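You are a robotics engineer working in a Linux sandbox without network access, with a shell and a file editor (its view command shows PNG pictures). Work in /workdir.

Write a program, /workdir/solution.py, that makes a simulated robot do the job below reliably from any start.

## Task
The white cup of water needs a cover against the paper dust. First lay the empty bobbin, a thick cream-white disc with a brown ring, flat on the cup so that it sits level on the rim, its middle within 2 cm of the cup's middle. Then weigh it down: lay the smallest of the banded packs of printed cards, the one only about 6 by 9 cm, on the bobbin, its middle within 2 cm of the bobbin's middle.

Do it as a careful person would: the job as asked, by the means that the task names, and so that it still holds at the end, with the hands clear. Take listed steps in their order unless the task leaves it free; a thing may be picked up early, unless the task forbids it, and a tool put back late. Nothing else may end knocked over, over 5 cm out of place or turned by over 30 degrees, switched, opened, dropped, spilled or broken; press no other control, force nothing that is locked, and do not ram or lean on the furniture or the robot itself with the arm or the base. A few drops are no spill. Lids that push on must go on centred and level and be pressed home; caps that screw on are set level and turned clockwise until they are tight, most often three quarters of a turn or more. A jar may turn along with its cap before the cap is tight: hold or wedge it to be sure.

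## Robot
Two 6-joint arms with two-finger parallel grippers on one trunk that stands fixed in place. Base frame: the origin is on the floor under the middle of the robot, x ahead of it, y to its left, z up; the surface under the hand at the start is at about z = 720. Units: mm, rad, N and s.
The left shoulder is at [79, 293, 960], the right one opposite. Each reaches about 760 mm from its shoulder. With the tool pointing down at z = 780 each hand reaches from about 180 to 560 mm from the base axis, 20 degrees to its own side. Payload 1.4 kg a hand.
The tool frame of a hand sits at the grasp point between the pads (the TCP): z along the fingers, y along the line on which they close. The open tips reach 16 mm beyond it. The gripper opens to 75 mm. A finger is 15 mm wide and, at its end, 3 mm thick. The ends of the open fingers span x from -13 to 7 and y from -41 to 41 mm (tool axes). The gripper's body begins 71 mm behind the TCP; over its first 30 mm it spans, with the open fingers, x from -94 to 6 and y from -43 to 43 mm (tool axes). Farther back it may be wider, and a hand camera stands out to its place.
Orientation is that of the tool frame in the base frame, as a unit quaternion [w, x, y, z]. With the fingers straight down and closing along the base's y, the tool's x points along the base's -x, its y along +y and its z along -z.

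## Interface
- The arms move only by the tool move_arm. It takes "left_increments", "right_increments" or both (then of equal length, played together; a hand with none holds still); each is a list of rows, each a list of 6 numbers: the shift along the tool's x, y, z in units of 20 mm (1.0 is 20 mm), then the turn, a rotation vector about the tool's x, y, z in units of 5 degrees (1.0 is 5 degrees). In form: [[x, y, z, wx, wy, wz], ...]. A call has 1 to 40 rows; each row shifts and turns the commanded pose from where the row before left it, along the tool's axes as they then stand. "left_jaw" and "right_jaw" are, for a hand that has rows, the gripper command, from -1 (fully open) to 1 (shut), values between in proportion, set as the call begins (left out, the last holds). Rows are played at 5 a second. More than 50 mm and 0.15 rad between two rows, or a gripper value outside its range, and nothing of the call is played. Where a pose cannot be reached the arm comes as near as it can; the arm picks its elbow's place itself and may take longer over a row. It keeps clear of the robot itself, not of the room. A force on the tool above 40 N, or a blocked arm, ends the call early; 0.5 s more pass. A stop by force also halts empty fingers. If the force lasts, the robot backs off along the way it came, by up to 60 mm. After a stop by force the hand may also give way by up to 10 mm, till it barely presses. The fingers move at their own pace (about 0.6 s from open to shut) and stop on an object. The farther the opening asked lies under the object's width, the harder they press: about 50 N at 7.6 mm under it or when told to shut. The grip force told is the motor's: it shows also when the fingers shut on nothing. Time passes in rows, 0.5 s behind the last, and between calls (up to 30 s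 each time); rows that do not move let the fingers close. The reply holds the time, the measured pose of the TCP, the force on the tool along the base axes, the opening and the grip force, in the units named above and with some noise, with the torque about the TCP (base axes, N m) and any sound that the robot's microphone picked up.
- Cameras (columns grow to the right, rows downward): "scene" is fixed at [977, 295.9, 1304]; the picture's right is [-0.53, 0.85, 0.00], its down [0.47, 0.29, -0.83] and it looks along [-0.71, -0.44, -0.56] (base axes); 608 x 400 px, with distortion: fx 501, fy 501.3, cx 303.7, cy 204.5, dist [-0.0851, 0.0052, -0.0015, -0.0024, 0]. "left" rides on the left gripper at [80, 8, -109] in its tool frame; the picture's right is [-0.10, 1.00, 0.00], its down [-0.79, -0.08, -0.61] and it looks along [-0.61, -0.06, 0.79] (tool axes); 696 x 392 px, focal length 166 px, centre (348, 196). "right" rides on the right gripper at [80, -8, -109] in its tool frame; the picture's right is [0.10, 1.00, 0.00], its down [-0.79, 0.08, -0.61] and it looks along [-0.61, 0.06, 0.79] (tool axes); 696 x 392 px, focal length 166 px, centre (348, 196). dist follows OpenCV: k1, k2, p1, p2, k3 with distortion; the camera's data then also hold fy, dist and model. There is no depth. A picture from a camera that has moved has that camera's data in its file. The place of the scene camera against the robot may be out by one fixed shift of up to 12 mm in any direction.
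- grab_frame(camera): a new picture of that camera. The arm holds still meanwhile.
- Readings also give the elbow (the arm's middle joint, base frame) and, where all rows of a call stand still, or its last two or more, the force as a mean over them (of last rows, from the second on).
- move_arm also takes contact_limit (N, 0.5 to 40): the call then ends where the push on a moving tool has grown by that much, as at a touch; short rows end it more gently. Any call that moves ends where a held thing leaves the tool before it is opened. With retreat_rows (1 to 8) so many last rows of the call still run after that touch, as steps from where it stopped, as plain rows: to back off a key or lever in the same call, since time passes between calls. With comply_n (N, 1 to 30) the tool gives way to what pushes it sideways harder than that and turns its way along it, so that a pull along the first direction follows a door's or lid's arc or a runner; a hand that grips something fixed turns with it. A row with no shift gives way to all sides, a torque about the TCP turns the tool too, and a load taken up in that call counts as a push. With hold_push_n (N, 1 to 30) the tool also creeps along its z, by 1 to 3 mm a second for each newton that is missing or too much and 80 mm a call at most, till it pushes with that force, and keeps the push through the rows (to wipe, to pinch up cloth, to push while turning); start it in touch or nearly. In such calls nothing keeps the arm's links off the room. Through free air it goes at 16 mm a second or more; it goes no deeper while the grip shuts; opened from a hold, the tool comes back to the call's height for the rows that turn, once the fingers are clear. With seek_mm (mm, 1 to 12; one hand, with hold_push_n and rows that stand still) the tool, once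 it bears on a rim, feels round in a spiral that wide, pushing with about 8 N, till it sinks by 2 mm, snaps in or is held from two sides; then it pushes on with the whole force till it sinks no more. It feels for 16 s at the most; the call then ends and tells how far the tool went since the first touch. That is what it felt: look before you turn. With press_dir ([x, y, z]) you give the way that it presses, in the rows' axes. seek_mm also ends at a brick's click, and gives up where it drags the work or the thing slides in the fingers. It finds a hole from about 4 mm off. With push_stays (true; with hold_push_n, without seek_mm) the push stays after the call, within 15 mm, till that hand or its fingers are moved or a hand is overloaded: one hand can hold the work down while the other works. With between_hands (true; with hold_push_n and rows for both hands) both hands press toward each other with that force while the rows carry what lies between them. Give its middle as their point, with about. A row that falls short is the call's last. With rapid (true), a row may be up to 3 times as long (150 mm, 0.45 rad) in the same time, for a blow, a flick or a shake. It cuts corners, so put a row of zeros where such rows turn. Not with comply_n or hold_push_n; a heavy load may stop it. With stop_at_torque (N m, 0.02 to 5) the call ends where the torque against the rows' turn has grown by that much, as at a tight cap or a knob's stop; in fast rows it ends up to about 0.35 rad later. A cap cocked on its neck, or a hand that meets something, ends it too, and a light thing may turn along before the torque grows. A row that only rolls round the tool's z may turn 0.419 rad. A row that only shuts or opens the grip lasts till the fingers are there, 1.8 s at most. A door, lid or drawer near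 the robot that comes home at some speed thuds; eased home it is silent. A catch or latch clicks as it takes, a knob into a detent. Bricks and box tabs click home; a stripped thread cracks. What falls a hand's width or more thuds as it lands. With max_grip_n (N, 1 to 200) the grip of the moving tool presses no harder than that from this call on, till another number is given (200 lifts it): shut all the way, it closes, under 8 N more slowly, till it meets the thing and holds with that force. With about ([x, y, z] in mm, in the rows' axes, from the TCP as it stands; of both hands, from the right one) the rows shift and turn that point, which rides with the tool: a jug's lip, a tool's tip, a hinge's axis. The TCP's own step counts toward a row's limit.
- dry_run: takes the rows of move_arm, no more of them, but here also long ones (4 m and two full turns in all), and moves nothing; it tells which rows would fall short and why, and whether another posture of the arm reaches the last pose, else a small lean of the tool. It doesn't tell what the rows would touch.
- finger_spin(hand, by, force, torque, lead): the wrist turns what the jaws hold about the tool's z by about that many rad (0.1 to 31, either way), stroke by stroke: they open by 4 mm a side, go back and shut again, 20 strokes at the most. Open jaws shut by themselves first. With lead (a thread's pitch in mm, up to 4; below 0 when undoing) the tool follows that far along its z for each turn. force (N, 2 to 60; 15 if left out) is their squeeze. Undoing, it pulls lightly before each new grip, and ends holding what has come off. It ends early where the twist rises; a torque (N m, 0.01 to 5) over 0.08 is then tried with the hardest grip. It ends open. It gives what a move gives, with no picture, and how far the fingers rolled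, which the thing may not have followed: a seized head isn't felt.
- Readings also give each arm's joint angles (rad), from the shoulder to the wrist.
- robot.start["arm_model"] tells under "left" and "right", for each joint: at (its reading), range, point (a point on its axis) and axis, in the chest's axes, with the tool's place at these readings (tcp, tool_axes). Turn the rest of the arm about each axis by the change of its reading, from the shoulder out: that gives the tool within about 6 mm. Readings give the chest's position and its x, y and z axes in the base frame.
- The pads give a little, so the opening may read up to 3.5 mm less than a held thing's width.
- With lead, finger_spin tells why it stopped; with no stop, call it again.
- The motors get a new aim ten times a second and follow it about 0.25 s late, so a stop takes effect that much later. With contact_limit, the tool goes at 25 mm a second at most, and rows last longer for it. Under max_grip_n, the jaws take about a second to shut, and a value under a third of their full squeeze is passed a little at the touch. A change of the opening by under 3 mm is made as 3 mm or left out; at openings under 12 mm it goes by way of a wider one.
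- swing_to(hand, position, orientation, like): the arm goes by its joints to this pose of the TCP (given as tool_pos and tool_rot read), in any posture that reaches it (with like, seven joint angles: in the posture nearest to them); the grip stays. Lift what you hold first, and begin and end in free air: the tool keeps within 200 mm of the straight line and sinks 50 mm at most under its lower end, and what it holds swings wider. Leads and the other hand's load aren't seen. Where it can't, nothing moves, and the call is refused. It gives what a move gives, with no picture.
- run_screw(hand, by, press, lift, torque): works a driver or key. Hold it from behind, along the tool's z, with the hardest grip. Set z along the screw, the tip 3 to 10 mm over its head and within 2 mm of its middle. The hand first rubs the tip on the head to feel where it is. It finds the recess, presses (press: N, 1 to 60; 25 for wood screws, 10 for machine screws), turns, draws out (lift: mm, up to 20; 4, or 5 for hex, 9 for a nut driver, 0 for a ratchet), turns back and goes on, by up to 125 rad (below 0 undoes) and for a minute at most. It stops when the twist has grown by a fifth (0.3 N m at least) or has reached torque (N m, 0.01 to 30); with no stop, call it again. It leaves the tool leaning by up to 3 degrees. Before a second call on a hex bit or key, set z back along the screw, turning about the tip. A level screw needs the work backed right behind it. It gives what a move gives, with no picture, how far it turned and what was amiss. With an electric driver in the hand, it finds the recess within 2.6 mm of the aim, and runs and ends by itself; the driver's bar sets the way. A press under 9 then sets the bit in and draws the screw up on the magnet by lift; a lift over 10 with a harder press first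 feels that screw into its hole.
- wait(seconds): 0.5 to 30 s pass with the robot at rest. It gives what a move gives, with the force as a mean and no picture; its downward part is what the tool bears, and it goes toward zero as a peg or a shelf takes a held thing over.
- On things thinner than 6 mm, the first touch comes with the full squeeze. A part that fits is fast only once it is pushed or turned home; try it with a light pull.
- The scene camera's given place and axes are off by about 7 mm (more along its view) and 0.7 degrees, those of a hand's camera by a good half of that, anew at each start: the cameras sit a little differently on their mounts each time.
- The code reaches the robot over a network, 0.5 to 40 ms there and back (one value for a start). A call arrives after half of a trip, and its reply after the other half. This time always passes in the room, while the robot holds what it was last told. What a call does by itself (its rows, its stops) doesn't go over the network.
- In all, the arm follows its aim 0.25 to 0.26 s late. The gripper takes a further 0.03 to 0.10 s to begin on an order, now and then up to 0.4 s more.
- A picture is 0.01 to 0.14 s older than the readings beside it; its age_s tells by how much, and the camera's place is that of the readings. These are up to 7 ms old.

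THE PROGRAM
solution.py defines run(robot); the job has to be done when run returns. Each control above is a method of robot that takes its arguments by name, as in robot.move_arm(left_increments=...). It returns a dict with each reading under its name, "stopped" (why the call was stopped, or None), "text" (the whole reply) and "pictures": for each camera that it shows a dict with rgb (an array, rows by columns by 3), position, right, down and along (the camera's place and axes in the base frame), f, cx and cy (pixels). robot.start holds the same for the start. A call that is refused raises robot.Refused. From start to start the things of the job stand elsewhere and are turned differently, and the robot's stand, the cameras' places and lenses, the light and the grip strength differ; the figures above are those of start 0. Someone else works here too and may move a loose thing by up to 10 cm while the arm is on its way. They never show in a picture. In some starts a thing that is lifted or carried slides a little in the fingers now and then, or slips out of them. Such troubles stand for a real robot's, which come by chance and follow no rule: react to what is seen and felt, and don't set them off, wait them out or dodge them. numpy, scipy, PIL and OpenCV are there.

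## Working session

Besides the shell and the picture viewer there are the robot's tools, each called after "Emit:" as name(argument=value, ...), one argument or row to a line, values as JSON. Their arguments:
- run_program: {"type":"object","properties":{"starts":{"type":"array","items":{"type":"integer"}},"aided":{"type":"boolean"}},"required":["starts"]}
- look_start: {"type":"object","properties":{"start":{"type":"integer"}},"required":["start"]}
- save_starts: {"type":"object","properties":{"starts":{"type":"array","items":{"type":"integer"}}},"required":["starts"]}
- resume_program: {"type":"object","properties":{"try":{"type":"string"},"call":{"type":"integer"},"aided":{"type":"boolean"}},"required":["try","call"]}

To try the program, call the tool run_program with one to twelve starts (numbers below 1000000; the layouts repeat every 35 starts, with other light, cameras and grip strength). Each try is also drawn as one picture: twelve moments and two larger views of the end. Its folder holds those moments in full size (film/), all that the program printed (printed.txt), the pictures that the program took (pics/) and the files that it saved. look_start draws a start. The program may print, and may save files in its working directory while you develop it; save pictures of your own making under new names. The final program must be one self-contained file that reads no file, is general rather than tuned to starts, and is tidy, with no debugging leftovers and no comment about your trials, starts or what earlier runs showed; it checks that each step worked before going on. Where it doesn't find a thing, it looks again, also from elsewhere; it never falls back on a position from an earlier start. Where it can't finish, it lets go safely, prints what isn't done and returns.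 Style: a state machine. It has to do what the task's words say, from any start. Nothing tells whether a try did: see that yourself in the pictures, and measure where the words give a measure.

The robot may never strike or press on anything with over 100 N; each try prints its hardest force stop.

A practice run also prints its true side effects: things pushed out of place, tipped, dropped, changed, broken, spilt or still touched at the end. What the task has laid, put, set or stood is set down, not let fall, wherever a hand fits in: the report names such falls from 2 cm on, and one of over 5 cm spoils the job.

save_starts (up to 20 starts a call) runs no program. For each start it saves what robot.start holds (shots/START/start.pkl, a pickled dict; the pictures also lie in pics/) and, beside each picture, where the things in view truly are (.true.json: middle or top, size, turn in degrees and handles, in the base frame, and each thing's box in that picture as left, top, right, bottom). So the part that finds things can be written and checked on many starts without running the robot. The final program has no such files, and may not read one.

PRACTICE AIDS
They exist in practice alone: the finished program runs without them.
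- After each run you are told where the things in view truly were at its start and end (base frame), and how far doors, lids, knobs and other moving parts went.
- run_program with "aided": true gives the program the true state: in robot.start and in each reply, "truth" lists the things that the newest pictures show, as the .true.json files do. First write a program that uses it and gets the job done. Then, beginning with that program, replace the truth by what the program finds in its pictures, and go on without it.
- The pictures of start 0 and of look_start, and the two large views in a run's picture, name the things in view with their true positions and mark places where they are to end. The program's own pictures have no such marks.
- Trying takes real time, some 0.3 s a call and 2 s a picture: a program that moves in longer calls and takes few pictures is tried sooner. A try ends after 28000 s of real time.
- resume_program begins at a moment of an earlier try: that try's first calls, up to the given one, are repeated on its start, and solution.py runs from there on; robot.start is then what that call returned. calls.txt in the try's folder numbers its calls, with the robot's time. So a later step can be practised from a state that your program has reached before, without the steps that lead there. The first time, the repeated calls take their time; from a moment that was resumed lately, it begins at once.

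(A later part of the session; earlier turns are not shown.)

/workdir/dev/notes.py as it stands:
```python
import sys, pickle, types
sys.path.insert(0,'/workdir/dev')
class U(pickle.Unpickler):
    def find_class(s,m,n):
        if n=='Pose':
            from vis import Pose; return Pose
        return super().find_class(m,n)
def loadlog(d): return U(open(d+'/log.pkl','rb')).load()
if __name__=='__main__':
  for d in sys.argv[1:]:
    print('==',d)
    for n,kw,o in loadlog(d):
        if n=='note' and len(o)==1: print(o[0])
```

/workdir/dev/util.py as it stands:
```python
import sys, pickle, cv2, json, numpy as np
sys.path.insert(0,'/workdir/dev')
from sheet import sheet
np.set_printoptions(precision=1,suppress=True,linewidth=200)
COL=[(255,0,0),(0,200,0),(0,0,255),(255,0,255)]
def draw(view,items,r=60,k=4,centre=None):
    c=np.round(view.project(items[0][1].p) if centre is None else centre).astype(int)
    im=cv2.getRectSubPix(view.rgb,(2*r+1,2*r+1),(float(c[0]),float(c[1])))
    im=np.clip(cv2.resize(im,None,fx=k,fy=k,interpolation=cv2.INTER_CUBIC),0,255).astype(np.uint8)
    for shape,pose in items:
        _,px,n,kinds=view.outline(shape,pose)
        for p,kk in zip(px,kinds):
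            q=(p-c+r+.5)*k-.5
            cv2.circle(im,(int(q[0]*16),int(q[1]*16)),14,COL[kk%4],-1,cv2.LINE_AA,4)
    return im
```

```bash
cd /workdir; python3 dev/notes.py runs/013_start15 | cut -c1-210 | grep -v -E "search|follow" | awk '/^# aim/{f=1} f' | head -135
```

```text
# aim call 28
  -- picture 8 right call 29 E[706 -36 861] t4 W[ 733 -125  758] t0 S[568  55 735] t0
     fit bobbin q0.50 [700.2 -32.7 877.4] d [ 0.9  0.2 -0.5] lean [-0.2  0.3] held
     in hand [ 9.4  0.  11.3] pitch 56.1 open 68.8 8.9
     fit cup q0.85 [ 734.1 -122.5  771.9] d [ 3.1 -1.5  2.1] lean [0.2 0.6] doubt 35.0
  -- picture 9 right call 34 E[ 737 -121  858] t4 W[ 733 -125  758] t0 S[568  55 735] t0
     fit bobbin q0.49 [ 731.2 -121.6  874.2] d [-1.6 -0.4  0.3] lean [-0.3  0.7] held
     in hand [10.1  0.   9.7] pitch 55.2 open 68.6 8.4
     fit cup q0.76 [ 732.8 -124.7  770.8] d [-0.2 -2.6 -0.5] lean [ 0.6 -0.6] doubt 15.0
  -- picture 10 right call 38 E[ 737 -122  831] t6 W[ 733 -125  758] t0 S[568  55 735] t0
     fit bobbin q0.44 [ 731.  -124.4  846.6] d [-1.5 -0.6  0.5] lean [-0.5  0.4] held
     in hand [10.6 -0.2  8.1] pitch 54.3 open 68.6 8.3
     fit cup q0.70 [ 736.9 -122.7  770.4] d [ 2.8  0.6 -0.3] lean [-0.7  0.3] doubt 6.0
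  -- picture 11 right call 44 E[ 741 -121  811] t5 W[ 733 -125  758] t0 S[568  55 735] t0
     fit bobbin q0.58 [ 739.7 -122.6  825.4] d [ 3.8  1.5 -1.6] lean [ 1.8 -5.8] held
     in hand [ 9.5  0.3 12.4] pitch 60.7 open 68.6 8.5
     fit cup q0.83 [ 736.2 -124.7  772.3] d [-0.2 -0.9  1.9] lean [-0.2  0.1] doubt 4.0
# lay call 44
   lower (gap,lag,fz) -0.7/5.5/2 -0.6/8.1/2 -1.9/9.3/2
   lower miss [-6.1 -3.6  1.9] slack 19
# inspect call 50
  -- picture 12 right call 51 E[ 743 -121  808] t0 W[ 733 -125  758] t0 S[568  55 735] t0
     fit bobbin q0.51 [ 741.2 -122.   824.2] d [ 0.5 -0.2 -0.1] lean [-1.2  1.2] doubt 12.0
     fit cup q0.83 [ 737.4 -124.6  770.7] d [ 1.3  0.3 -1.5] lean [ 0.2 -0. ] doubt 12.0
# survey call 52
  -- picture 13 scene call 53 E[ 743 -121  808] t0 W[ 733 -125  758] t0 S[568  55 735] t0
# plan call 53
   grip pack right h42 t55.5 o14 cost 18.4 spot None twist [ 1.5  4.  -2.2] mount q0.69
# approach call 53
  -- picture 14 right call 56 E[ 743 -121  808] t0 W[ 733 -125  758] t0 S[568  55 735] t0
     fit pack q0.88 [562.8  59.4 748.9] d [-12.7  12.5  13.9] lean [0.1 0.3] doubt 35.0
     fit stack q0.51 [660.8 290.8 787.5] d [-29.9 -37.5   4.6] lean [-1.2 -0.1] doubt 30.0
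     fit stack q0.46 [662.8 297.5 786.1] d [-22.7 -31.3   2.8] lean [-1.  1.] doubt 30.0
     fit stack q0.50 [654.3 289.8 786.4] d [-12.9 -16.6   7.5] lean [ 1.6 -3.6] doubt 30.0
     fit stack q0.43 [667.3 307.1 779. ] d [-26.5 -24.8  -2.2] lean [ 1.9 -0.6] doubt 30.0
     fit stack q0.52 [657.8 287.4 788.4] d [-22.  -31.8   4.6] lean [-1.8 -0.8] doubt 30.0
     fit stack q0.51 [633.4 313.5 780.9] d [-0.7  5.  -0.2] lean [ 0.4 -0.7] doubt 30.0
   grip pack right h42 t55.5 o4 cost 16.7 spot None twist [ 1.4  4.2 -2. ] mount q0.69
# reach_in call 56
  -- picture 15 right call 58 E[ 743 -121  808] t0 W[ 733 -125  758] t0 S[568  55 735] t0
     fit pack q0.83 [561.5  61.2 749.4] d [-0.6  1.6  0.5] lean [0.2 0.1] doubt 12.0
  -- picture 16 right call 62 E[ 743 -121  808] t0 W[ 733 -125  758] t0 S[568  55 735] t0
     fit pack q0.77 [561.3  61.3 750.4] d [-0.1 -0.2  0.9] lean [0.2 0. ] doubt 6.0
  -- picture 17 right call 68 E[ 743 -121  808] t0 W[ 733 -125  758] t0 S[568  55 735] t0
     fit pack q0.79 [561.1  61.5 750.5] d [-0.2  0.   0.1] lean [-0. -0.] doubt 6.0
# grasp call 68
# lift call 69
  -- picture 18 right call 75 E[ 743 -121  808] t0 W[ 733 -125  758] t0 S[567  55 757] t1
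     fit pack q0.73 [561.2  60.9 775.7] d [-0.8 -0.8  0.9] lean [-0.3 -0.1] held
     in hand [ 6.3 -0.1 12.6] pitch 55.2 open 59.5 41.2
# carry call 75
# aim call 77
  -- picture 19 right call 78 E[ 743 -121  808] t0 W[ 733 -125  758] t0 S[699 -30 876] t2
     fit pack q0.69 [698.7 -28.5 893.8] d [ 0.3  0.1 -0. ] lean [ 0.8 -1.3] held
     in hand [ 6.2 -0.1 12.9] pitch 55.3 open 59.5 41.3
     fit bobbin q0.75 [ 743.2 -120.4  825.3] d [ 6.4 -1.6  3.4] lean [-0.5 -0.1] doubt 35.0
  -- picture 20 right call 80 E[ 743 -121  808] t0 W[ 733 -125  758] t0 S[ 741 -122  875] t1
     fit pack q0.73 [ 745.8 -121.2  899. ] d [-0.1 -0.   0. ] lean [0.2 0. ] held
     in hand [ 6.2 -0.1 12.8] pitch 55.2 open 59.5 40.7
     fit bobbin q0.64 [ 748.4 -120.2  831.3] d [5.1 0.9 5.2] lean [0.1 0.6] doubt 15.0
  -- picture 21 right call 82 E[ 743 -121  808] t0 W[ 733 -125  758] t0 S[ 743 -123  854] t1
     fit pack q0.78 [ 742.1 -122.7  864.8] d [-0.  -0.  -0.1] lean [ 0.7 -2.8] held
     in hand [ 6.3 -0.2 12.8] pitch 55.4 open 59.5 40.9
     fit bobbin q0.54 [ 750.  -118.1  837.6] d [2.3 2.  6.5] lean [-0.3  0.4] doubt 6.0
  -- picture 22 right call 83 E[ 743 -121  808] t0 W[ 733 -125  758] t0 S[ 741 -123  848] t2
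     fit pack q0.67 [ 741.9 -122.8  864.5] d [-0.1 -0.  -0.3] lean [ 1.1 -3.4] held
     in hand [ 6.6 -0.1 12.9] pitch 55.6 open 59.5 40.9
     fit bobbin q0.28 [ 752.3 -118.3  842.3] d [ 2.6 -0.1  4.8] lean [ 0. -0.] doubt 4.0
!! noted the bobbin is no longer where it was
# carry call 87
# aim call 89
  -- picture 23 right call 90 E[ 743 -121  808] t0 W[ 733 -125  758] t0 S[ 754 -211  887] t1
     fit pack q0.80 [ 763.1 -212.6  913.5] d [-0.3 -0.1 -0. ] lean [-0.2 -1.2] held
     in hand [ 6.8 -0.2 12.7] pitch 55.7 open 59.5 40.8
     fit bobbin q0.73 [ 751.5 -122.3  832.5] d [ 1.7 -4.  -5.1] lean [ 0.4 -0.3] doubt 35.0
  -- picture 24 right call 93 E[ 743 -121  808] t0 W[ 733 -125  758] t0 S[ 744 -125  897] t1
     fit pack q0.69 [ 751.1 -123.   915.4] d [ 0.1  0.  -0. ] lean [0.3 0.3] held
     in hand [ 6.7 -0.2 12.8] pitch 55.7 open 59.5 40.8
     fit bobbin q0.65 [ 749.4 -118.3  825.9] d [-2.5  3.2 -7.2] lean [-1.6  1.1] doubt 15.0
  -- picture 25 right call 95 E[ 743 -121  808] t0 W[ 733 -125  758] t0 S[ 751 -118  879] t1
     fit pack q0.72 [ 742.6 -122.1  865.4] d [-0.4 -0.2 -3.9] lean [ 1.9 -4.9] held
     in hand [10.1 -0.2 14.9] pitch 56.8 open 59.3 39.9
     fit bobbin q0.20 [ 750.2 -119.5  832.9] d [2.7 1.8 7.2] lean [-0.1 -0.1] doubt 6.0
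!! noted the bobbin is no longer where it was
# carry call 98
# aim call 100
  -- picture 26 right call 101 E[ 743 -121  808] t0 W[ 733 -125  758] t0 S[726 -32 908] t4
     fit pack q0.49 [715.3 -33.  900.1] d [-0.3 -0.1 -0.3] lean [ 0.7 -1.5] held
     in hand [10.5 -0.2 14.8] pitch 57.1 open 59.3 40.0
     fit bobbin q0.17 [702.3 -89.9 862. ] d [-45.3  31.4  36.3] lean [ 1.4 -2.9] doubt 35.0
  -- picture 27 scene call 102 E[ 743 -121  808] t0 W[ 733 -125  758] t0 S[716 -36 877] t1
!! noted the bobbin is not to be seen from the hand
# recover call 102
# carry call 106
# lay call 108
   lower (gap,lag,fz) 40.4/-2.8/1 30.8/-4.7/1 23.8/-8.8/2 24.0/-6.1/-0 20.9/-6.7/1 16.9/-8.2/1 14.6/-8.0/1 13.5/-6.6/1 11.2/-6.4/1 6.9/-8.2/2 4.5/-8.1/1 2.1/-8.0/1 0.5/-7.1/2 -0.1/-5.2/1 -0.1/-2.7/2 0.3/0.2/2 0
   lower miss [-6.3 -4.8 -1.3] slack 107
# survey call 130
  -- picture 28 scene call 131 E[ 743 -121  808] t0 W[ 733 -125  758] t0 S[575  63 735] t0
# plan call 131
   grip pack right h41 t54.0 o14 cost 17.3 spot None twist [ 2.   6.1 -2.8] mount q0.80
# approach call 131
  -- picture 29 right call 135 E[ 743 -121  808] t0 W[ 733 -125  758] t0 S[575  63 735] t0
     fit pack q0.87 [568.5  60.1 747.5] d [-14.5   5.5  12.5] lean [ 2.1 -0.6] doubt 35.0
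     fit stack q0.43 [690.2 328.6 783.6] d [3.6 0.9 0.2] lean [-2.   1.3] doubt 30.0
     fit stack q0.50 [664.6 300.6 786.5] d [-26.4 -33.3   9.1] lean [ 1.  -3.1] doubt 30.0
     fit stack q0.43 [685.  318.8 785.1] d [-5.8 -7.2  0.8] lean [-0.9  0.8] doubt 30.0
     fit stack q0.43 [660.6 335.4 779.3] d [-14.1 -11.8   1.8] lean [0.9 0.5] doubt 30.0
     fit stack q0.56 [605.3 219.6 794. ] d [-15.2 -25.   17.3] lean [0.1 0.2] doubt 30.0
     fit stack q0.48 [629.3 304.9 783.1] d [ -9.4 -27.6   2.3] lean [ 0.5 -0.4] doubt 30.0
   grip pack right h42 t55.5 o4 cost 16.6 spot None twist [ 1.3  4.3 -1.9] mount q0.80
# reach_in call 135
  -- picture 30 right call 137 E[ 743 -121  808] t0 W[ 733 -125  758] t0 S[575  63 735] t0
     fit pack q0.83 [568.5  68.5 750. ] d [-1.6  3.2  0.7] lean [ 0.2 -0. ] doubt 12.0
  -- picture 31 right call 141 E[ 743 -121  808] t0 W[ 733 -125  758] t0 S[575  63 735] t0
     fit pack q0.78 [568.6  68.9 750.6] d [0.1 0.1 0.5] lean [ 0. -0.] doubt 6.0
  -- picture 32 right call 147 E[ 743 -121  808] t0 W[ 733 -125  758] t0 S[575  63 735] t0
     fit pack q0.82 [567.7  70.4 751. ] d [-0.9  1.5  0.4] lean [-0.2 -0.2] doubt 6.0
# grasp call 147
# lift call 148
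  -- picture 33 right call 153 E[ 743 -121  808] t0 W[ 733 -125  758] t0 S[575  62 757] t1
     fit pack q0.74 [569.   67.6 775.4] d [-2.1 -2.2 -0.8] lean [-0.2  0.3] held
     in hand [ 6.1 -0.2 12.4] pitch 54.9 open 59.5 40.6
# carry call 153
!! noted stopped in row 4 (right hand): the held thing left the tool; the commanded pose is now the measured one
# recover call 154
# survey call 159
  -- picture 34 scene call 160 E[ 743 -121  808] t0 W[ 733 -125  758] t0 S[577  63 735] t0
# plan call 160
   grip pack right h42 t55.5 o14 cost 18.4 spot None twist [ 1.4  4.1 -2.1] mount q0.80
# approach call 160
  -- picture 35 right call 163 E[ 743 -121  808] t0 W[ 733 -125  758] t0 S[577  63 735] t0
     fit pack q0.85 [572.6  64.8 749.4] d [-11.5  10.2  14.4] lean [0.2 0.5] doubt 35.0
     fit stack q0.50 [659.4 291.  787.8] d [-22.4 -33.2   3.9] lean [-1.2 -0.1] doubt 30.0
     fit stack q0.49 [661.9 299.3 785.9] d [-10.5 -13.    8. ] lean [ 1.3 -3.6] doubt 30.0
```

```bash
cd /workdir; python3 dev/notes.py runs/013_start13 | cut -c1-210 | grep -v -E "search" | awk '/^# lift/{f=1} f' | head -34
```

```text
# lift call 25
   follow 2 miss [-2.  -0.8 -0.7] lag [ 0.9  0.9 -4. ] slack 241
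  -- picture 7 right call 28 E[449 -82 759] t0 W[695 -79 758] t0 S[541 161 735] t0
     fit bobbin q0.37 [468.5 -79.9 741.1] d [3.4 2.  0.2] lean [ 1.  -0.9] held
     in hand [ 6.4  0.2 13.7] pitch 57.0 open 69.2 10.5
# carry call 28
# aim call 30
  -- picture 8 right call 31 E[640   8 873] t2 W[695 -79 758] t0 S[541 161 735] t0
     fit bobbin q0.33 [661.2   5.4 857.4] d [-1.7 -0.9  1.8] lean [-2.3  4.5] held
     in hand [ 5.9  0.2 11.1] pitch 52.8 open 69.2 11.1
     fit cup q0.88 [713.6 -87.2 741.4] d [14.9 -2.2 -0.2] lean [0.3 0.4] doubt 35.0
  -- picture 9 right call 34 E[685 -91 857] t1 W[695 -79 758] t0 S[541 161 735] t0
     fit bobbin q0.37 [712.2 -89.7 843.8] d [ 2.2  0.7 -0.2] lean [-0.2  0.7] held
     in hand [ 4.7  0.1 13.1] pitch 53.7 open 69.2 10.7
     fit cup q0.73 [710.  -82.2 744.1] d [-2.8  4.3  3.6] lean [ 0.5 -0.3] doubt 15.0
  -- picture 10 right call 38 E[683 -86 827] t2 W[695 -79 758] t0 S[541 161 735] t0
     fit bobbin q0.33 [710.9 -81.9 816.1] d [ 0.6  0.1 -0.2] lean [-0.3 -0.2] held
     in hand [ 4.5  0.  13.7] pitch 54.0 open 69.2 11.1
     fit cup q0.75 [713.6 -77.5 747. ] d [3.1 3.8 2.8] lean [-0.9  0.9] doubt 6.0
  -- picture 11 right call 43 E[684 -83 820] t2 W[695 -79 758] t0 S[541 161 735] t0
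     fit bobbin q0.40 [712.6 -79.  806.1] d [ 0.3  0.2 -0.1] lean [ 0.6 -0.9] held
     in hand [ 4.4  0.1 14. ] pitch 54.0 open 69.2 10.6
     fit cup q0.83 [711.3 -79.2 744.8] d [-1.  -0.5 -2. ] lean [-0.2  0.2] doubt 4.0
# lay call 43
   lower (gap,lag,fz) 8.7/6.4/1 5.5/5.7/2 5.7/8.4/2 2.1/7.3/1 0.4/8.1/2 -1.5/8.7/1 -2.1/10.6/1
   lower miss [-1.3 -1.2  2.1] slack 11
# inspect call 53
  -- picture 12 right call 54 E[685 -81 808] t0 W[695 -79 758] t0 S[541 161 735] t0
     fit bobbin q0.51 [694.3 -82.2 794.9] d [-17.8  -3.7   1.1] lean [-2.3  0.8] doubt 12.0
     fit cup q0.80 [705.9 -78.5 743.6] d [-5.2  1.  -1.2] lean [0.1 0.1] doubt 12.0
# survey call 55
  -- picture 13 scene call 56 E[685 -81 808] t0 W[695 -79 758] t0 S[541 161 735] t0
# plan call 56
   grip pack right h42 t51.0 o14 cost 12.5 spot None twist [-0.5 -3.1  0.7] mount q0.69
```

```bash
cd /workdir; python3 dev/notes.py runs/013_start15 | cut -c1-210 | grep -v -E "search|fit stack" | awk '/picture 35 /{f=1} f' | awk '/^# aim/{g=1} g' | head -120 | grep -v "in hand"; python3 dev/show.py runs/013_start15 4 9 11 20 21 22 24 25 26
```

```text
# aim call 236
  -- picture 52 right call 237 E[ 743 -121  808] t0 W[ 733 -125  758] t0 S[697 -31 870] t5
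     fit pack q0.70 [697.3 -29.9 891. ] d [-0.5 -0.4 -4.2] lean [ 1.4 -2.4] held
     fit bobbin q0.72 [ 744.4 -120.5  827.2] d [ 7.  -0.4  5.1] lean [-0.2  0.2] doubt 35.0
   follow 4 miss [-0.6 -0.7 -1.2] lag [ -5.2   0.5 -11.5] slack 12
  -- picture 53 right call 243 E[ 743 -121  808] t0 W[ 733 -125  758] t0 S[ 744 -121  883] t2
     fit pack q0.79 [ 744.  -122.   900.2] d [-0.1 -0.  -0.2] lean [ 0.3 -0.7] held
     fit bobbin q0.71 [ 743.6 -122.5  824.1] d [-0.5 -1.7 -3.2] lean [ 0.4 -0.3] doubt 15.0
  -- picture 54 right call 245 E[ 743 -121  808] t0 W[ 733 -125  758] t0 S[ 742 -124  855] t3
     fit pack q0.70 [ 741.4 -121.5  872.3] d [ 0.1  0.  -0.3] lean [ 0.5 -2.2] held
     fit bobbin q0.60 [ 741.9 -119.1  823.2] d [-2.2  2.8 -1. ] lean [-0.1 -0.3] doubt 6.0
  -- picture 55 right call 249 E[ 743 -121  808] t0 W[ 733 -125  758] t0 S[ 743 -123  844] t3
     fit pack q0.69 [ 741.8 -120.5  861.8] d [-0.3 -0.1 -0.4] lean [ 0.6 -1.8] held
     fit bobbin q0.65 [ 743.4 -118.6  824.7] d [1.2 0.6 1.5] lean [ 0.2 -0.2] doubt 4.0
# lay call 249
   lower (gap,lag,fz) 8.9/-21.4/-1 11.1/-16.7/-2 12.4/-12.9/-1 9.8/-13.0/-0 1.7/-18.6/-1 2.0/-15.8/-0 0.4/-14.9/-2 0.2/-12.6/0 -0.0/-10.3/-1 -0.2/-8.0/1 -0.6/-5.9/2 -0.6/-3.4/0 -0.9/-1.2/0 -1.0/1.2/0 -0.8/3.9/1
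   lower miss [-7.6 -2.6  0.7] slack 18
# inspect call 269
  -- picture 56 right call 270 E[ 753 -118  808] t0 W[ 733 -125  758] t0 S[ 755 -117  836] t0
     fit pack q0.65 [ 752.5 -115.5  853. ] d [ 0.6  0.1 -0.4] lean [-0.3  0.7] doubt 12.0
     fit bobbin q0.73 [ 752.  -116.4  824. ] d [ 8.3  2.  -0.7] lean [0.1 0. ] doubt 12.0
     fit cup q0.68 [ 733.3 -121.6  772.1] d [-4.1 -1.6  0.6] lean [-0.6 -0.1] doubt 12.0
!! noted the bobbin lies askew, 19 mm off the cup's middle
# recover call 270
# survey call 272
  -- picture 57 scene call 273 E[ 753 -118  808] t0 W[ 733 -125  758] t0 S[ 755 -117  836] t0
# plan call 273
  -- picture 58 scene call 274 E[ 753 -118  808] t0 W[ 733 -125  758] t0 S[ 755 -117  836] t0
   grip pack right h15 t55.5 o24 cost 27.4 spot [606.5 -37.  735. ] twist [ 1.2  3.4 -1.8] mount q0.81
# approach call 274
  -- picture 59 right call 276 E[ 753 -118  808] t0 W[ 733 -125  758] t0 S[ 755 -117  836] t0
     fit pack q0.66 [ 753.2 -118.3  850.4] d [-9.1  8.7 14.4] lean [-0.   0.4] doubt 35.0
   grip pack right h15 t55.5 o14 cost 24.4 spot [596.4 -28.4 749. ] twist [ 1.2  3.7 -1.7] mount q0.81
# reach_in call 276
  -- picture 60 right call 278 E[ 753 -118  808] t0 W[ 733 -125  758] t0 S[ 755 -117  836] t0
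     fit pack q0.59 [ 752.5 -114.3  850.6] d [0.2 4.1 0.6] lean [-0.2  0.2] doubt 12.0
   follow 3 miss [2.  0.5 0.5] lag [-2.1 -1.1  5.3] slack 23
  -- picture 61 right call 282 E[ 753 -118  808] t0 W[ 733 -125  758] t0 S[ 755 -117  836] t0
     fit pack q0.75 [ 752.6 -114.8  850.8] d [ 0.5 -0.2  0.5] lean [0. 0.] doubt 6.0
   follow 5 miss [0.2 0.4 1. ] lag [-2.1  0.5  3.3] slack 18
  -- picture 62 right call 288 E[ 753 -118  808] t0 W[ 733 -125  758] t0 S[ 755 -117  836] t0
     fit pack q0.67 [ 753.1 -116.1  851.5] d [ 0.5 -1.4  0.7] lean [0. 0.] doubt 6.0
# grasp call 288
# lift call 289
   follow 3 miss [-0.8  0.3  2. ] lag [-3.2 -0.4 -4.5] slack 12
  -- picture 63 right call 293 E[ 754 -118  808] t0 W[ 733 -125  758] t0 S[ 754 -117  858] t1
     fit pack q0.79 [ 754.  -115.5  875. ] d [-0.9 -0.3 -1.1] lean [0.  0.3] held
# carry call 293
# lay call 296
   lower (gap,lag,fz) 42.1/-2.1/0 30.4/-5.2/1 25.0/-7.9/1 23.2/-7.2/1 19.6/-8.3/0 18.4/-7.0/1 15.3/-7.6/2 13.2/-7.2/1 12.2/-5.7/2 11.5/-3.9/2 9.3/-3.6/2 8.0/-2.4/2 6.0/-1.9/1 3.9/-1.5/2 1.6/-1.3/1 -0.6/-1.0/1 -
   lower miss [-3.1 -2.   0.5] slack 135
# survey call 319
  -- picture 64 scene call 320 E[ 754 -118  808] t0 W[ 733 -125  758] t0 S[605 -30 735] t0
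# plan call 320
   grip bobbin right h14 t55.5 o0 cost 39.7 spot None twist [ 1.3  4.  -1.8] mount q0.81
# approach call 320
  -- picture 65 right call 323 E[ 754 -118  808] t0 W[ 733 -125  758] t0 S[605 -30 735] t0
     fit bobbin q0.76 [ 756.1 -118.1  829. ] d [-5.   9.8 21. ] lean [-0.1  0.4] doubt 35.0
   grip bobbin right h15 t55.5 o0 cost 36.1 spot None twist [ 1.3  4.4 -1.8] mount q0.81
# reach_in call 323
  -- picture 66 right call 325 E[ 754 -118  808] t0 W[ 733 -125  758] t0 S[605 -30 735] t0
     fit bobbin q0.67 [ 750.7 -115.1  821.9] d [-4.5  3.3 -6.8] lean [ 0.2 -0.3] doubt 12.0
   follow 4 miss [0.2 0.3 0.6] lag [ 1.4 -1.1 10.6] slack 43
  -- picture 67 right call 330 E[ 754 -118  808] t0 W[ 733 -125  758] t0 S[605 -30 735] t0
     fit bobbin q0.61 [ 750.9 -115.2  822.5] d [-0.3 -0.5  0.4] lean [-0.   0.1] doubt 6.0
   follow 3 miss [-0.5 -0.3  0.2] lag [-0.9  0.3  4.7] slack 39
  -- picture 68 right call 334 E[ 754 -118  808] t0 W[ 733 -125  758] t0 S[605 -30 735] t0
     fit bobbin q0.45 [ 763.8 -113.8  820. ] d [13.   1.5 -2.4] lean [ 0.3 -0.5] doubt 6.0
   follow 4 miss [ 0.5 -0.5 -0.5] lag [-0.5  1.5  6. ] slack 9
  -- picture 69 right call 339 E[ 754 -118  808] t0 W[ 733 -125  758] t0 S[605 -30 735] t0
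     fit bobbin q0.60 [ 756.6 -114.3  829.3] d [-7.4 -0.7  8.9] lean [-0.3  0.1] doubt 6.0
   follow 5 miss [-1.3 -0.6 -3.4] lag [-1.4 -0.1 -5.4] slack 4
  -- picture 70 right call 345 E[ 753 -117  808] t0 W[ 733 -125  758] t0 S[605 -30 735] t0
     fit bobbin q0.63 [ 768.7 -108.7  822.7] d [12.   5.7 -6.6] lean [-0.1  0.1] doubt 6.0
!! noted stopped in row 2 (right hand): the force on the tool passed its limit at 40 N (the readings are from after the stop); the commanded pose is now the measured one
# recover call 347
# survey call 351
  -- picture 71 scene call 352 E[ 753 -117  808] t0 W[ 733 -125  758] t0 S[605 -30 735] t0
# plan call 352
   grip bobbin right h14 t55.5 o0 cost 40.0 spot None twist [ 1.3  3.9 -1.8] mount q0.81
# approach call 352
  -- picture 72 right call 354 E[ 753 -117  808] t0 W[ 733 -125  758] t0 S[605 -30 735] t0
     fit bobbin q0.85 [ 750.3 -119.8  821. ] d [-10.6   8.1  13. ] lean [ 0.1 -0.5] doubt 35.0
   grip bobbin right h15 t55.5 o0 cost 34.7 spot None twist [ 1.3  3.3 -1.9] mount q0.81
# reach_in call 354
  -- picture 73 right call 356 E[ 753 -117  808] t0 W[ 733 -125  758] t0 S[605 -30 735] t0
     fit bobbin q0.69 [ 751.8 -115.1  822.5] d [-0.1  4.4  1.2] lean [-0.1  0.5] doubt 12.0
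!! noted the hand is blocked
# recover call 358
# survey call 360
  -- picture 74 scene call 361 E[ 753 -117  808] t0 W[ 733 -125  758] t0 S[605 -30 735] t0
# plan call 361
   grip bobbin right h14 t55.5 o0 cost 40.3 spot None twist [ 1.3  3.8 -1.8] mount q0.81
# approach call 361
  -- picture 75 right call 363 E[ 753 -117  808] t0 W[ 733 -125  758] t0 S[605 -30 735] t0
     fit bobbin q0.73 [ 751.3 -119.9  823.3] d [-9.7  8.  15.3] lean [ 0.4 -0.2] doubt 35.0
   grip bobbin right h15 t55.5 o0 cost 34.0 spot None twist [ 1.1  3.6 -1.5] mount q0.81
# reach_in call 363
  -- picture 76 right call 365 E[ 753 -117  808] t0 W[ 733 -125  758] t0 S[605 -30 735] t0
     fit bobbin q0.63 [ 751.8 -114.6  823. ] d [ 0.1  4.3 -0.5] lean [-0.4  0.5] doubt 12.0
!! noted the hand is blocked
# recover call 368
# survey call 370
  -- picture 77 scene call 371 E[ 753 -117  808] t0 W[ 733 -125  758] t0 S[605 -30 735] t0
# plan call 371
   grip bobbin right h14 t55.5 o0 cost 38.6 spot None twist [ 1.3  4.2 -1.8] mount q0.81
# approach call 371
  -- picture 78 right call 373 E[ 753 -117  808] t0 W[ 733 -125  758] t0 S[605 -30 735] t0
     fit bobbin q0.75 [ 750.5 -119.9  821.6] d [-10.5   7.9  13.6] lean [ 0.2 -0.6] doubt 35.0
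   grip bobbin right h15 t55.5 o0 cost 33.9 spot None twist [ 1.2  3.6 -1.7] mount q0.81
# reach_in call 373
  -- picture 79 right call 375 E[ 753 -117  808] t0 W[ 733 -125  758] t0 S[605 -30 735] t0
     fit bobbin q0.70 [ 751.5 -115.1  821.9] d [-0.5  4.1 -0.1] lean [-0.   0.4] doubt 12.0
!! noted the hand is blocked
# recover call 378
```

View /workdir/view/m.png

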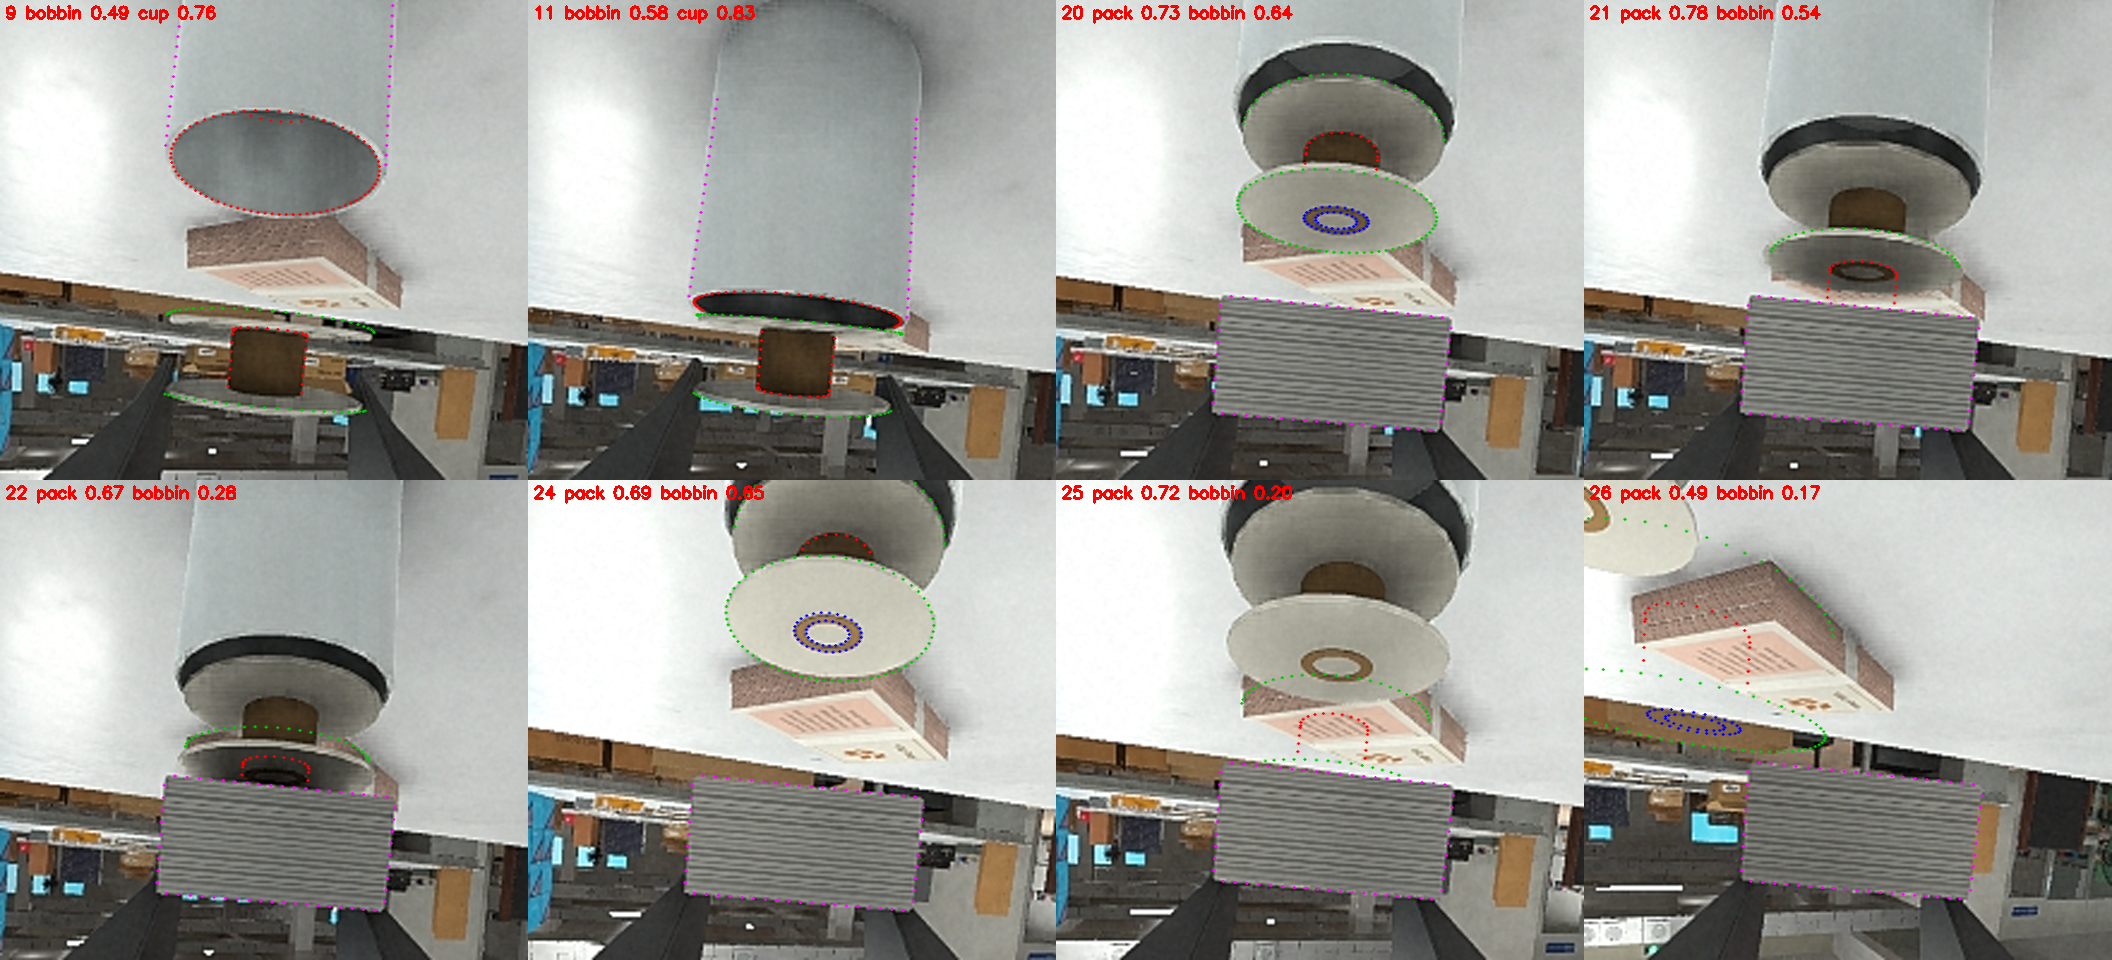

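```bash
cd /workdir/dev; cat > raw2.py <<'E'
import sys, numpy as np
from notes import loadlog
from scipy.spatial.transform import Rotation as R
np.set_printoptions(precision=1,suppress=True,linewidth=220)
L=loadlog(sys.argv[1]); a,b=int(sys.argv[2]),int(sys.argv[3]); side=sys.argv[4] if len(sys.argv)>4 else 'right'; c=0
for n,kw,o in L:
    if n in('note','fit','start'): continue
    c+=1
    if a<=c<=b:
        if side+'_tool_pos' not in o: print(c,n,'t',o.get('t'),[k for k in o]); continue
        w,x,y,z=o[side+'_tool_rot']; Z=R.from_quat([x,y,z,w]).as_matrix()[:,2]
        rows=kw.get(side+'_increments')
        tr={t['name'][:5]:t['centre'] for t in o.get('truth',[])}
        print(c,n[:4],'t%.1f'%o['t'],np.array(o[side+'_tool_pos']),'tilt %.1f'%np.degrees(np.arccos(-Z[2])),'q',np.round(np.degrees(o[side+'_joint angles']))[[0,1,3,4,5,6]].astype(int),'F',np.array(o[side+'_force']),
              '' if rows is None else '%d rows %.0fmm'%(len(rows),20*np.linalg.norm(np.sum(rows,0)[:3])),tr.get('small','') if n=='grab_frame' else '', [p.get('age_s') for p in o.get('pictures',{}).values()] if n=='grab_frame' else '',[k for k in o if 'reach' in k])
E
python3 raw2.py ../runs/013_start15 76 103; python3 raw2.py ../runs/013_start15 244 270;  python3 raw2.py ../runs/013_start15 344 358
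```

```text
76 move t102.1 [560.1  59.1 893.9] tilt 60.2 q [34 43 84 -7 81 -2] F [-0.8 -1.5 -4.3] 6 rows 104mm   []
77 move t104.4 [692.5 -31.1 906.4] tilt 57.9 q [23 63 43 17 88  1] F [-15.4  -5.6  -2.9] 9 rows 163mm   []
78 grab_frame t None ['stopped', 'text', 'taken', 'truth', 'pictures']
79 move t106.8 [ 739.1 -123.   911.4] tilt 59.3 q [14 69 32 20 87  1] F [-8.9 -3.1 -1.1] 6 rows 102mm   []
80 grab_frame t None ['stopped', 'text', 'taken', 'truth', 'pictures']
81 move t108.2 [ 735.9 -124.3  877.6] tilt 57.1 q [14 70 34 18 87  1] F [17.4  3.9 -1.6] 1 rows 9mm   []
82 grab_frame t None ['stopped', 'text', 'taken', 'truth', 'pictures']
83 grab_frame t None ['stopped', 'text', 'taken', 'truth', 'pictures']
84 move t110.1 [ 740.7 -123.   921.5] tilt 59.9 q [14 69 29 22 87  1] F [-14.4  -3.9  -1.6] 2 rows 20mm   []
85 move t111.2 [ 734.2 -124.8  886.6] tilt 56.4 q [14 70 32 21 87  2] F [10.7  3.  -2.1] 3 rows 24mm   []
86 move t112.2 [ 736.2 -124.3  915.9] tilt 58.1 q [14 69 28 24 87  2] F [-15.7  -4.3  -2.5] 2 rows 11mm   []
87 move t113.1 [ 735.3 -124.1  884.5] tilt 56.1 q [14 72 28 24 88  2] F [ 8.2  1.9 -0.7] 2 rows 18mm   []
88 move t114.1 [ 727.4 -125.5  906.4] tilt 54.9 q [14 70 27 28 88  2] F [12.7  2.4 -2. ] 2 rows 37mm   []
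89 move t115.7 [ 756.7 -213.4  926.4] tilt 59.6 q [ 6 70 26 25 88  2] F [-12.7  -0.9  -2.1] 5 rows 92mm   []
90 grab_frame t None ['stopped', 'text', 'taken', 'truth', 'pictures']
91 move t118.0 [ 744.2 -124.6  929.6] tilt 60.9 q [14 70 26 23 90  3] F [-12.4  -2.9  -1.6] 6 rows 91mm   []
92 move t118.8 [ 744.4 -124.4  928.1] tilt 60.7 q [14 70 25 24 89  2] F [-0.4 -0.3 -0.2] 1 rows 3mm   []
93 grab_frame t None ['stopped', 'text', 'taken', 'truth', 'pictures']
94 move t120.2 [ 737.3 -123.2  882.5] tilt 57.7 q [14 70 34 18 87  2] F [18.2  4.6 -0.8] 2 rows 10mm   []
95 grab_frame t None ['stopped', 'text', 'taken', 'truth', 'pictures']
96 move t121.6 [ 740.7 -122.8  925.2] tilt 60.6 q [14 68 31 21 87  2] F [-9.  -2.1 -3.3] 2 rows 20mm   []
97 move t123.0 [ 737.3 -123.3  909.8] tilt 58.7 q [14 69 31 21 87  2] F [-2.2 -0.1 -1.5] 3 rows 23mm   []
98 move t123.7 [ 737.9 -123.   905.6] tilt 58.3 q [14 70 30 22 87  2] F [-7.1 -2.1 -1.5] 1 rows 7mm   []
99 move t124.4 [ 736.4 -123.5  920. ] tilt 58.4 q [14 69 27 25 87  2] F [-13.7  -3.9  -1.5] 1 rows 15mm   []
100 move t126.0 [709.5 -35.1 917.1] tilt 61.6 q [21 65 40 14 88  3] F [7.4 2.1 1.6] 5 rows 95mm   []
101 grab_frame t None ['stopped', 'text', 'taken', 'truth', 'pictures']
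102 grab_frame t None ['stopped', 'text', 'taken', 'truth', 'pictures']
103 wait t129.5 [707.1 -35.3 911.4] tilt 60.9 q [21 65 40 14 88  3] F [ 8.9  3.1 -1.2]    []
244 move t348.1 [ 735.3 -123.   889.4] tilt 58.4 q [14 68 37 16 88  1] F [17.8  4.  -2.1] 2 rows 10mm   []
245 grab_frame t None ['stopped', 'text', 'taken', 'truth', 'pictures']
246 move t349.4 [ 736.8 -122.9  886.8] tilt 58.9 q [14 68 39 15 88  1] F [ 8.8  0.6 -0.9] 1 rows 6mm   []
247 move t350.1 [ 735.9 -122.5  882.4] tilt 59.0 q [14 68 40 14 88  1] F [ 9.1  1.5 -1.1] 1 rows 5mm   []
248 move t350.8 [ 735.7 -121.9  879.2] tilt 58.9 q [14 68 40 13 88  1] F [ 9.4  1.9 -0.9] 1 rows 3mm   []
249 grab_frame t None ['stopped', 'text', 'taken', 'truth', 'pictures']
250 move t352.0 [ 735.6 -120.9  879.9] tilt 59.1 q [14 68 41 13 88  1] F [ 3.3 -0.6 -0.7] 1 rows 3mm   []
251 move t352.7 [ 736.6 -120.   882.1] tilt 59.4 q [14 68 40 13 88  1] F [-6.6 -2.2 -1.6] 1 rows 3mm   []
252 move t353.4 [ 737.8 -120.   883.4] tilt 59.8 q [14 68 40 12 88  1] F [ 0.3 -0.2 -0.7] 1 rows 3mm   []
253 move t354.2 [ 738.2 -119.9  880.8] tilt 59.9 q [14 68 41 12 88  1] F [ 5.2  2.1 -0.1] 1 rows 3mm   []
254 move t354.9 [ 736.5 -119.8  872.7] tilt 59.5 q [14 68 42 11 88  1] F [ 7.6  1.7 -1.2] 1 rows 3mm   []
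255 move t355.6 [ 737.2 -119.8  873. ] tilt 59.7 q [14 68 42 10 88  1] F [ 4.9  1.2 -0.2] 1 rows 2mm   []
256 move t356.4 [ 738.3 -119.2  871.4] tilt 60.2 q [14 68 42  9 88  1] F [ 2.9  0.1 -2.2] 1 rows 2mm   []
257 move t357.1 [ 739.5 -119.1  871.2] tilt 60.5 q [14 68 43  9 88  1] F [6.3 0.7 0. ] 1 rows 2mm   []
258 move t357.8 [ 739.4 -119.1  871. ] tilt 60.5 q [14 68 43  9 88  1] F [ 2.3  0.5 -0.7] 1 rows 2mm   []
259 move t358.6 [ 739.8 -118.9  870.8] tilt 60.6 q [14 68 43  8 88  1] F [5.9 1.3 0.6] 1 rows 2mm   []
260 move t359.3 [ 741.2 -119.1  870.4] tilt 61.2 q [14 68 43  8 88  1] F [6.2 2.2 1.9] 1 rows 2mm   []
261 move t360.0 [ 741.6 -118.2  870.4] tilt 61.5 q [14 68 43  7 88  1] F [6.6 1.1 0.5] 1 rows 2mm   []
262 move t360.8 [ 742.  -117.9  870.1] tilt 61.7 q [14 68 43  7 88  1] F [4.2 0.7 0.5] 1 rows 2mm   []
263 move t361.5 [ 742.4 -117.8  870. ] tilt 61.7 q [14 68 43  6 88  1] F [4.8 0.6 0.4] 1 rows 2mm   []
264 move t362.2 [ 744.2 -117.1  870.2] tilt 62.7 q [14 68 44  5 88  1] F [11.8  2.1  1.1] 1 rows 2mm   []
265 move t362.9 [ 744.5 -117.1  869.8] tilt 62.8 q [14 69 44  5 88  1] F [6.8 1.4 1.1] 1 rows 2mm   []
266 move t363.7 [ 744.6 -117.3  870.3] tilt 62.9 q [14 68 44  5 88  1] F [9.3 2.8 1.2] 1 rows 4mm   []
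267 move t365.4 [ 744.  -117.3  869.6] tilt 62.7 q [14 68 44  5 88  1] F [ 2.2 -0.2 -0.7] 5 rows 0mm   []
268 move t366.8 [ 724.2 -122.2  883.1] tilt 61.2 q [14 61 54  4 88  1] F [ 9.6  2.4 -0.8] 4 rows 31mm   []
269 move t367.9 [ 693.4 -130.9  913. ] tilt 61.1 q [14 50 68  1 88  1] F [ 9.7  1.7 -0.5] 3 rows 44mm   []
270 grab_frame t None ['stopped', 'text', 'taken', 'truth', 'pictures']
344 move t455.9 [ 752.8 -115.1  845.9] tilt 60.0 q [15 78 27 14 89  2] F [-10.1  -3.4  -0.3] 2 rows 18mm   []
345 grab_frame t None ['stopped', 'text', 'taken', 'truth', 'pictures']
346 move t456.9 [ 761.1 -112.9  870.3] tilt 63.2 q [15 78 24 14 89  2] F [-5.7 -2.6  1.8] 1 rows 6mm   []
347 move t457.7 [ 744.7 -117.6  819.5] tilt 56.4 q [15 81 25 17 89  2] F [ 1.8  0.4 -1.9] 3 rows 25mm   []
348 wait t459.7 [ 748.  -116.9  825. ] tilt 57.6 q [15 81 25 16 89  2] F [ 9.7  3.1 -2.8]    []
349 move t461.1 [ 728.9 -121.7  842.5] tilt 56.7 q [15 69 44 10 89  2] F [16.2  4.3 -2.5] 4 rows 31mm   []
350 move t462.2 [ 701.1 -128.4  884.7] tilt 58.4 q [15 56 63  4 89  2] F [11.   1.7 -0.5] 3 rows 44mm   []
351 move t463.5 [ 701.8 -128.6  940.6] tilt 59.6 q [15 52 57 12 89  2] F [-2.1 -0.6 -2.7] 4 rows 66mm   []
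352 grab_frame t None ['stopped', 'text', 'taken', 'truth', 'pictures']
353 move t473.0 [ 716.5 -135.5  991.8] tilt 63.7 q [14 52 48 16 89  2] F [-14.3  -2.5  -3.3] 1 rows 28mm   []
354 grab_frame t None ['stopped', 'text', 'taken', 'truth', 'pictures']
355 move t474.5 [ 715.8 -131.   928. ] tilt 62.1 q [14 55 57  6 89  2] F [ 0.6 -0.1  1.5] 3 rows 63mm   []
356 grab_frame t None ['stopped', 'text', 'taken', 'truth', 'pictures']
357 move t475.8 [ 715.  -129.6  910.2] tilt 59.8 q [14 57 54  9 88  2] F [-13.9  -4.1   0.4] 2 rows 12mm   []
358 move t476.9 [ 716.2 -129.9  913.9] tilt 60.8 q [14 56 56  7 88  2] F [13.1  1.7 -0.1] 3 rows 23mm   []
```

```bash
cd /workdir; cp solution.py /tmp/keep.py; cat > solution.py <<'E'
import numpy as np
from scipy.spatial.transform import Rotation as R
def run(robot):
    def show(o):
        return "%.1f:%.0f/%.0f" % (o["t"], o["right_tool_pos"][2], o["right_force"][0])
    def watch(n,first):
        out=[show(first)]
        for _ in range(n):
            o=robot.wait(seconds=0.5); out.append(show(o))
        print(*out); return o
    o=watch(14,robot.start)
    def mv(d,prof):
        nonlocal o
        w,x,y,z=o["right_tool_rot"]; M=R.from_quat([x,y,z,w]).as_matrix(); prof=np.array(prof,float); prof/=prof.sum()
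        print("move",d,len(prof),end=" | ")
        o=watch(8,robot.move_arm(right_increments=[list(np.array(d)@M*p/20)+[0,0,0] for p in prof]))
    def ease(n): return np.sin((np.arange(n)+.5)*np.pi/n)**2
    for prof in ([1],[1,1],[1]*4,[1]*6,ease(6),ease(8),ease(12)):
        mv([0,0,20],prof); mv([0,0,-20],prof)
    for prof in ([1]*5,ease(8),ease(12)):
        mv([-25,90,20],prof); mv([25,-90,-20],prof)
E
```

```text
(no output)
```

Emit:
resume_program(
  try="runs/013_start15",
  call=81,
)

```text
start 15: the program ran to its end; ended at 322 s after 194 calls; force stops 0; side effects: card pad is still touched; picture: runs/014_start15/film.png
truly, at the start (base frame, mm): empty bobbin middle [483.0, -149.0, 733.0], turned -103.0 degrees; wetting cup middle [733.0, -125.0, 758.0], turned 98.0 degrees; small banded card pack middle [568.0, 55.0, 735.0], turned -138.0 degrees; banded card pack middle [614.0, 218.0, 825.0], turned -142.0 degrees; banded card pack middle [613.0, 218.0, 795.0], turned -141.0 degrees; banded card pack middle [612.0, 222.0, 765.0], turned -140.0 degrees; banded card pack middle [611.0, 217.0, 735.0], turned -139.0 degrees
truly, at the end (base frame, mm): empty bobbin middle [743.0, -121.0, 808.0], turned -117.0 degrees; wetting cup middle [733.0, -125.0, 758.0], turned 98.0 degrees; small banded card pack middle [737.0, -122.0, 851.0], turned -165.0 degrees; banded card pack middle [614.0, 218.0, 825.0], turned -142.0 degrees; banded card pack middle [613.0, 218.0, 795.0], turned -141.0 degrees; banded card pack middle [612.0, 222.0, 765.0], turned -140.0 degrees; banded sleeve pack middle [1060.0, 31.0, 755.0], turned -129.0 degrees; banded card pack middle [611.0, 217.0, 735.0], turned -139.0 degrees; banded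 sleeve pack middle [1061.0, 31.0, 741.0], turned -129.0 degrees; banded sleeve pack middle [1063.0, 29.0, 727.0], turned -128.0 degrees; small upright carton middle [630.0, 680.0, 820.0], turned -110.0 degrees
875/15 137.2:875/15 138.3:875/15 139.3:875/13 140.3:875/13
move [0, 0, 20] 2 | 141.2:910/8 142.2:910/-5 143.3:910/-5 144.3:910/-5 145.3:910/-3 146.3:910/-5 147.4:911/-4 148.4:911/-4 149.4:911/-4
move [0, 0, -20] 2 | 150.3:881/12 151.4:881/12 152.4:881/12 153.4:881/12 154.4:881/11 155.4:881/12 156.5:881/11 157.5:881/10 158.5:881/11
move [0, 0, 20] 4 | 159.8:911/-2 160.9:911/-1 161.9:911/-2 162.9:911/-3 163.9:911/-2 165.0:911/-2 166.0:911/-3 167.0:911/-1 168.0:912/-2
move [0, 0, -20] 4 | 169.4:880/8 170.4:880/9 171.4:880/7 172.4:880/7 173.4:880/7 174.5:880/7 175.5:880/7 176.5:880/7 177.5:880/8
move [0, 0, 20] 6 | 179.3:910/-5 180.3:910/-4 181.3:910/-4 182.3:910/-5 183.3:911/-4 184.4:911/-5 185.4:911/-3 186.4:911/-5 187.4:911/-4
move [0, 0, -20] 6 | 189.2:886/8 190.2:886/8 191.2:886/7 192.2:886/7 193.3:886/7 194.3:886/8 195.3:886/8 196.3:886/7 197.3:886/8
move [0, 0, 20] 6 | 199.1:914/1 200.1:914/1 201.1:914/0 202.2:914/-1 203.2:914/1 204.2:914/0 205.2:914/0 206.2:914/1 207.3:914/0
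move [0, 0, -20] 6 | 209.0:884/-3 210.0:884/-2 211.0:884/-1 212.1:884/-2 213.1:884/-2 214.1:884/-2 215.1:884/-1 216.1:884/-1 217.2:885/-1
move [0, 0, 20] 8 | 219.3:907/-8 220.3:908/-5 221.3:908/-4 222.4:908/-4 223.4:908/-4 224.4:908/-4 225.4:908/-4 226.4:908/-4 227.5:908/-4
move [0, 0, -20] 8 | 229.6:883/8 230.6:883/7 231.7:883/6 232.7:883/7 233.7:883/7 234.7:884/7 235.7:884/6 236.8:884/7 237.8:884/7
move [0, 0, 20] 12 | 240.7:911/-4 241.7:911/-4 242.8:911/-5 243.8:911/-3 244.8:911/-4 245.8:911/-3 246.8:911/-3 247.9:911/-3 248.9:912/-4
move [0, 0, -20] 12 | 251.8:890/8 252.8:890/7 253.9:890/7 254.9:890/7 255.9:890/7 256.9:890/7 257.9:890/6 259.0:890/7 260.0:890/6
move [-25, 90, 20] 5 | 261.5:933/-8 262.6:928/-12 263.6:929/-12 264.6:929/-12 265.6:929/-12 266.6:929/-12 267.7:929/-12 268.7:929/-12 269.7:929/-11
move [25, -90, -20] 5 | 271.2:903/10 272.3:896/9 273.3:896/8 274.3:896/9 275.3:896/8 276.4:896/8 277.4:896/8 278.4:896/8 279.4:896/8
move [-25, 90, 20] 8 | 281.5:919/-6 282.6:919/-12 283.6:919/-12 284.6:919/-11 285.6:919/-12 286.6:919/-11 287.7:919/-10 288.7:919/-10 289.7:919/-10
move [25, -90, -20] 8 | 291.9:885/7 292.9:885/6 293.9:885/7 294.9:885/6 295.9:885/7 297.0:885/6 298.0:885/6 299.0:885/6 300.0:885/6
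move [-25, 90, 20] 12 | 303.0:921/5 304.0:921/-2 305.0:921/-3 306.0:921/-3 307.1:921/-1 308.1:921/-2 309.1:921/-3 310.1:921/-2 311.1:921/-2
move [25, -90, -20] 12 | 314.1:885/2 315.1:885/2 316.1:885/2 317.1:885/4 318.2:885/1 319.2:885/2 320.2:885/3 321.2:885/1 322.2:885/2
```

```bash
cd /workdir; cp /tmp/keep.py solution.py; head -4 runs/014_start15/printed.txt
```

```text
108.2:878/17 109.2:879/15 110.2:879/14 111.2:879/15 112.3:879/14 113.3:879/14 114.3:879/13 115.3:879/13 116.3:879/13 117.4:879/13 118.4:879/13 119.4:879/12 120.4:879/12 121.5:879/11 122.5:879/12
move [0, 0, 20] 1 | 123.2:925/-11 124.2:922/-1 125.3:922/-1 126.3:922/-1 127.3:922/-1 128.3:922/-1 129.3:921/-1 130.4:921/-1 131.4:921/-1
move [0, 0, -20] 1 | 132.1:874/18 133.2:875/16 134.2:875/16 135.2:875/15 136.2:875/15 137.2:875/15 138.3:875/15 139.3:875/13 140.3:875/13
move [0, 0, 20] 2 | 141.2:910/8 142.2:910/-5 143.3:910/-5 144.3:910/-5 145.3:910/-3 146.3:910/-5 147.4:911/-4 148.4:911/-4 149.4:911/-4
```

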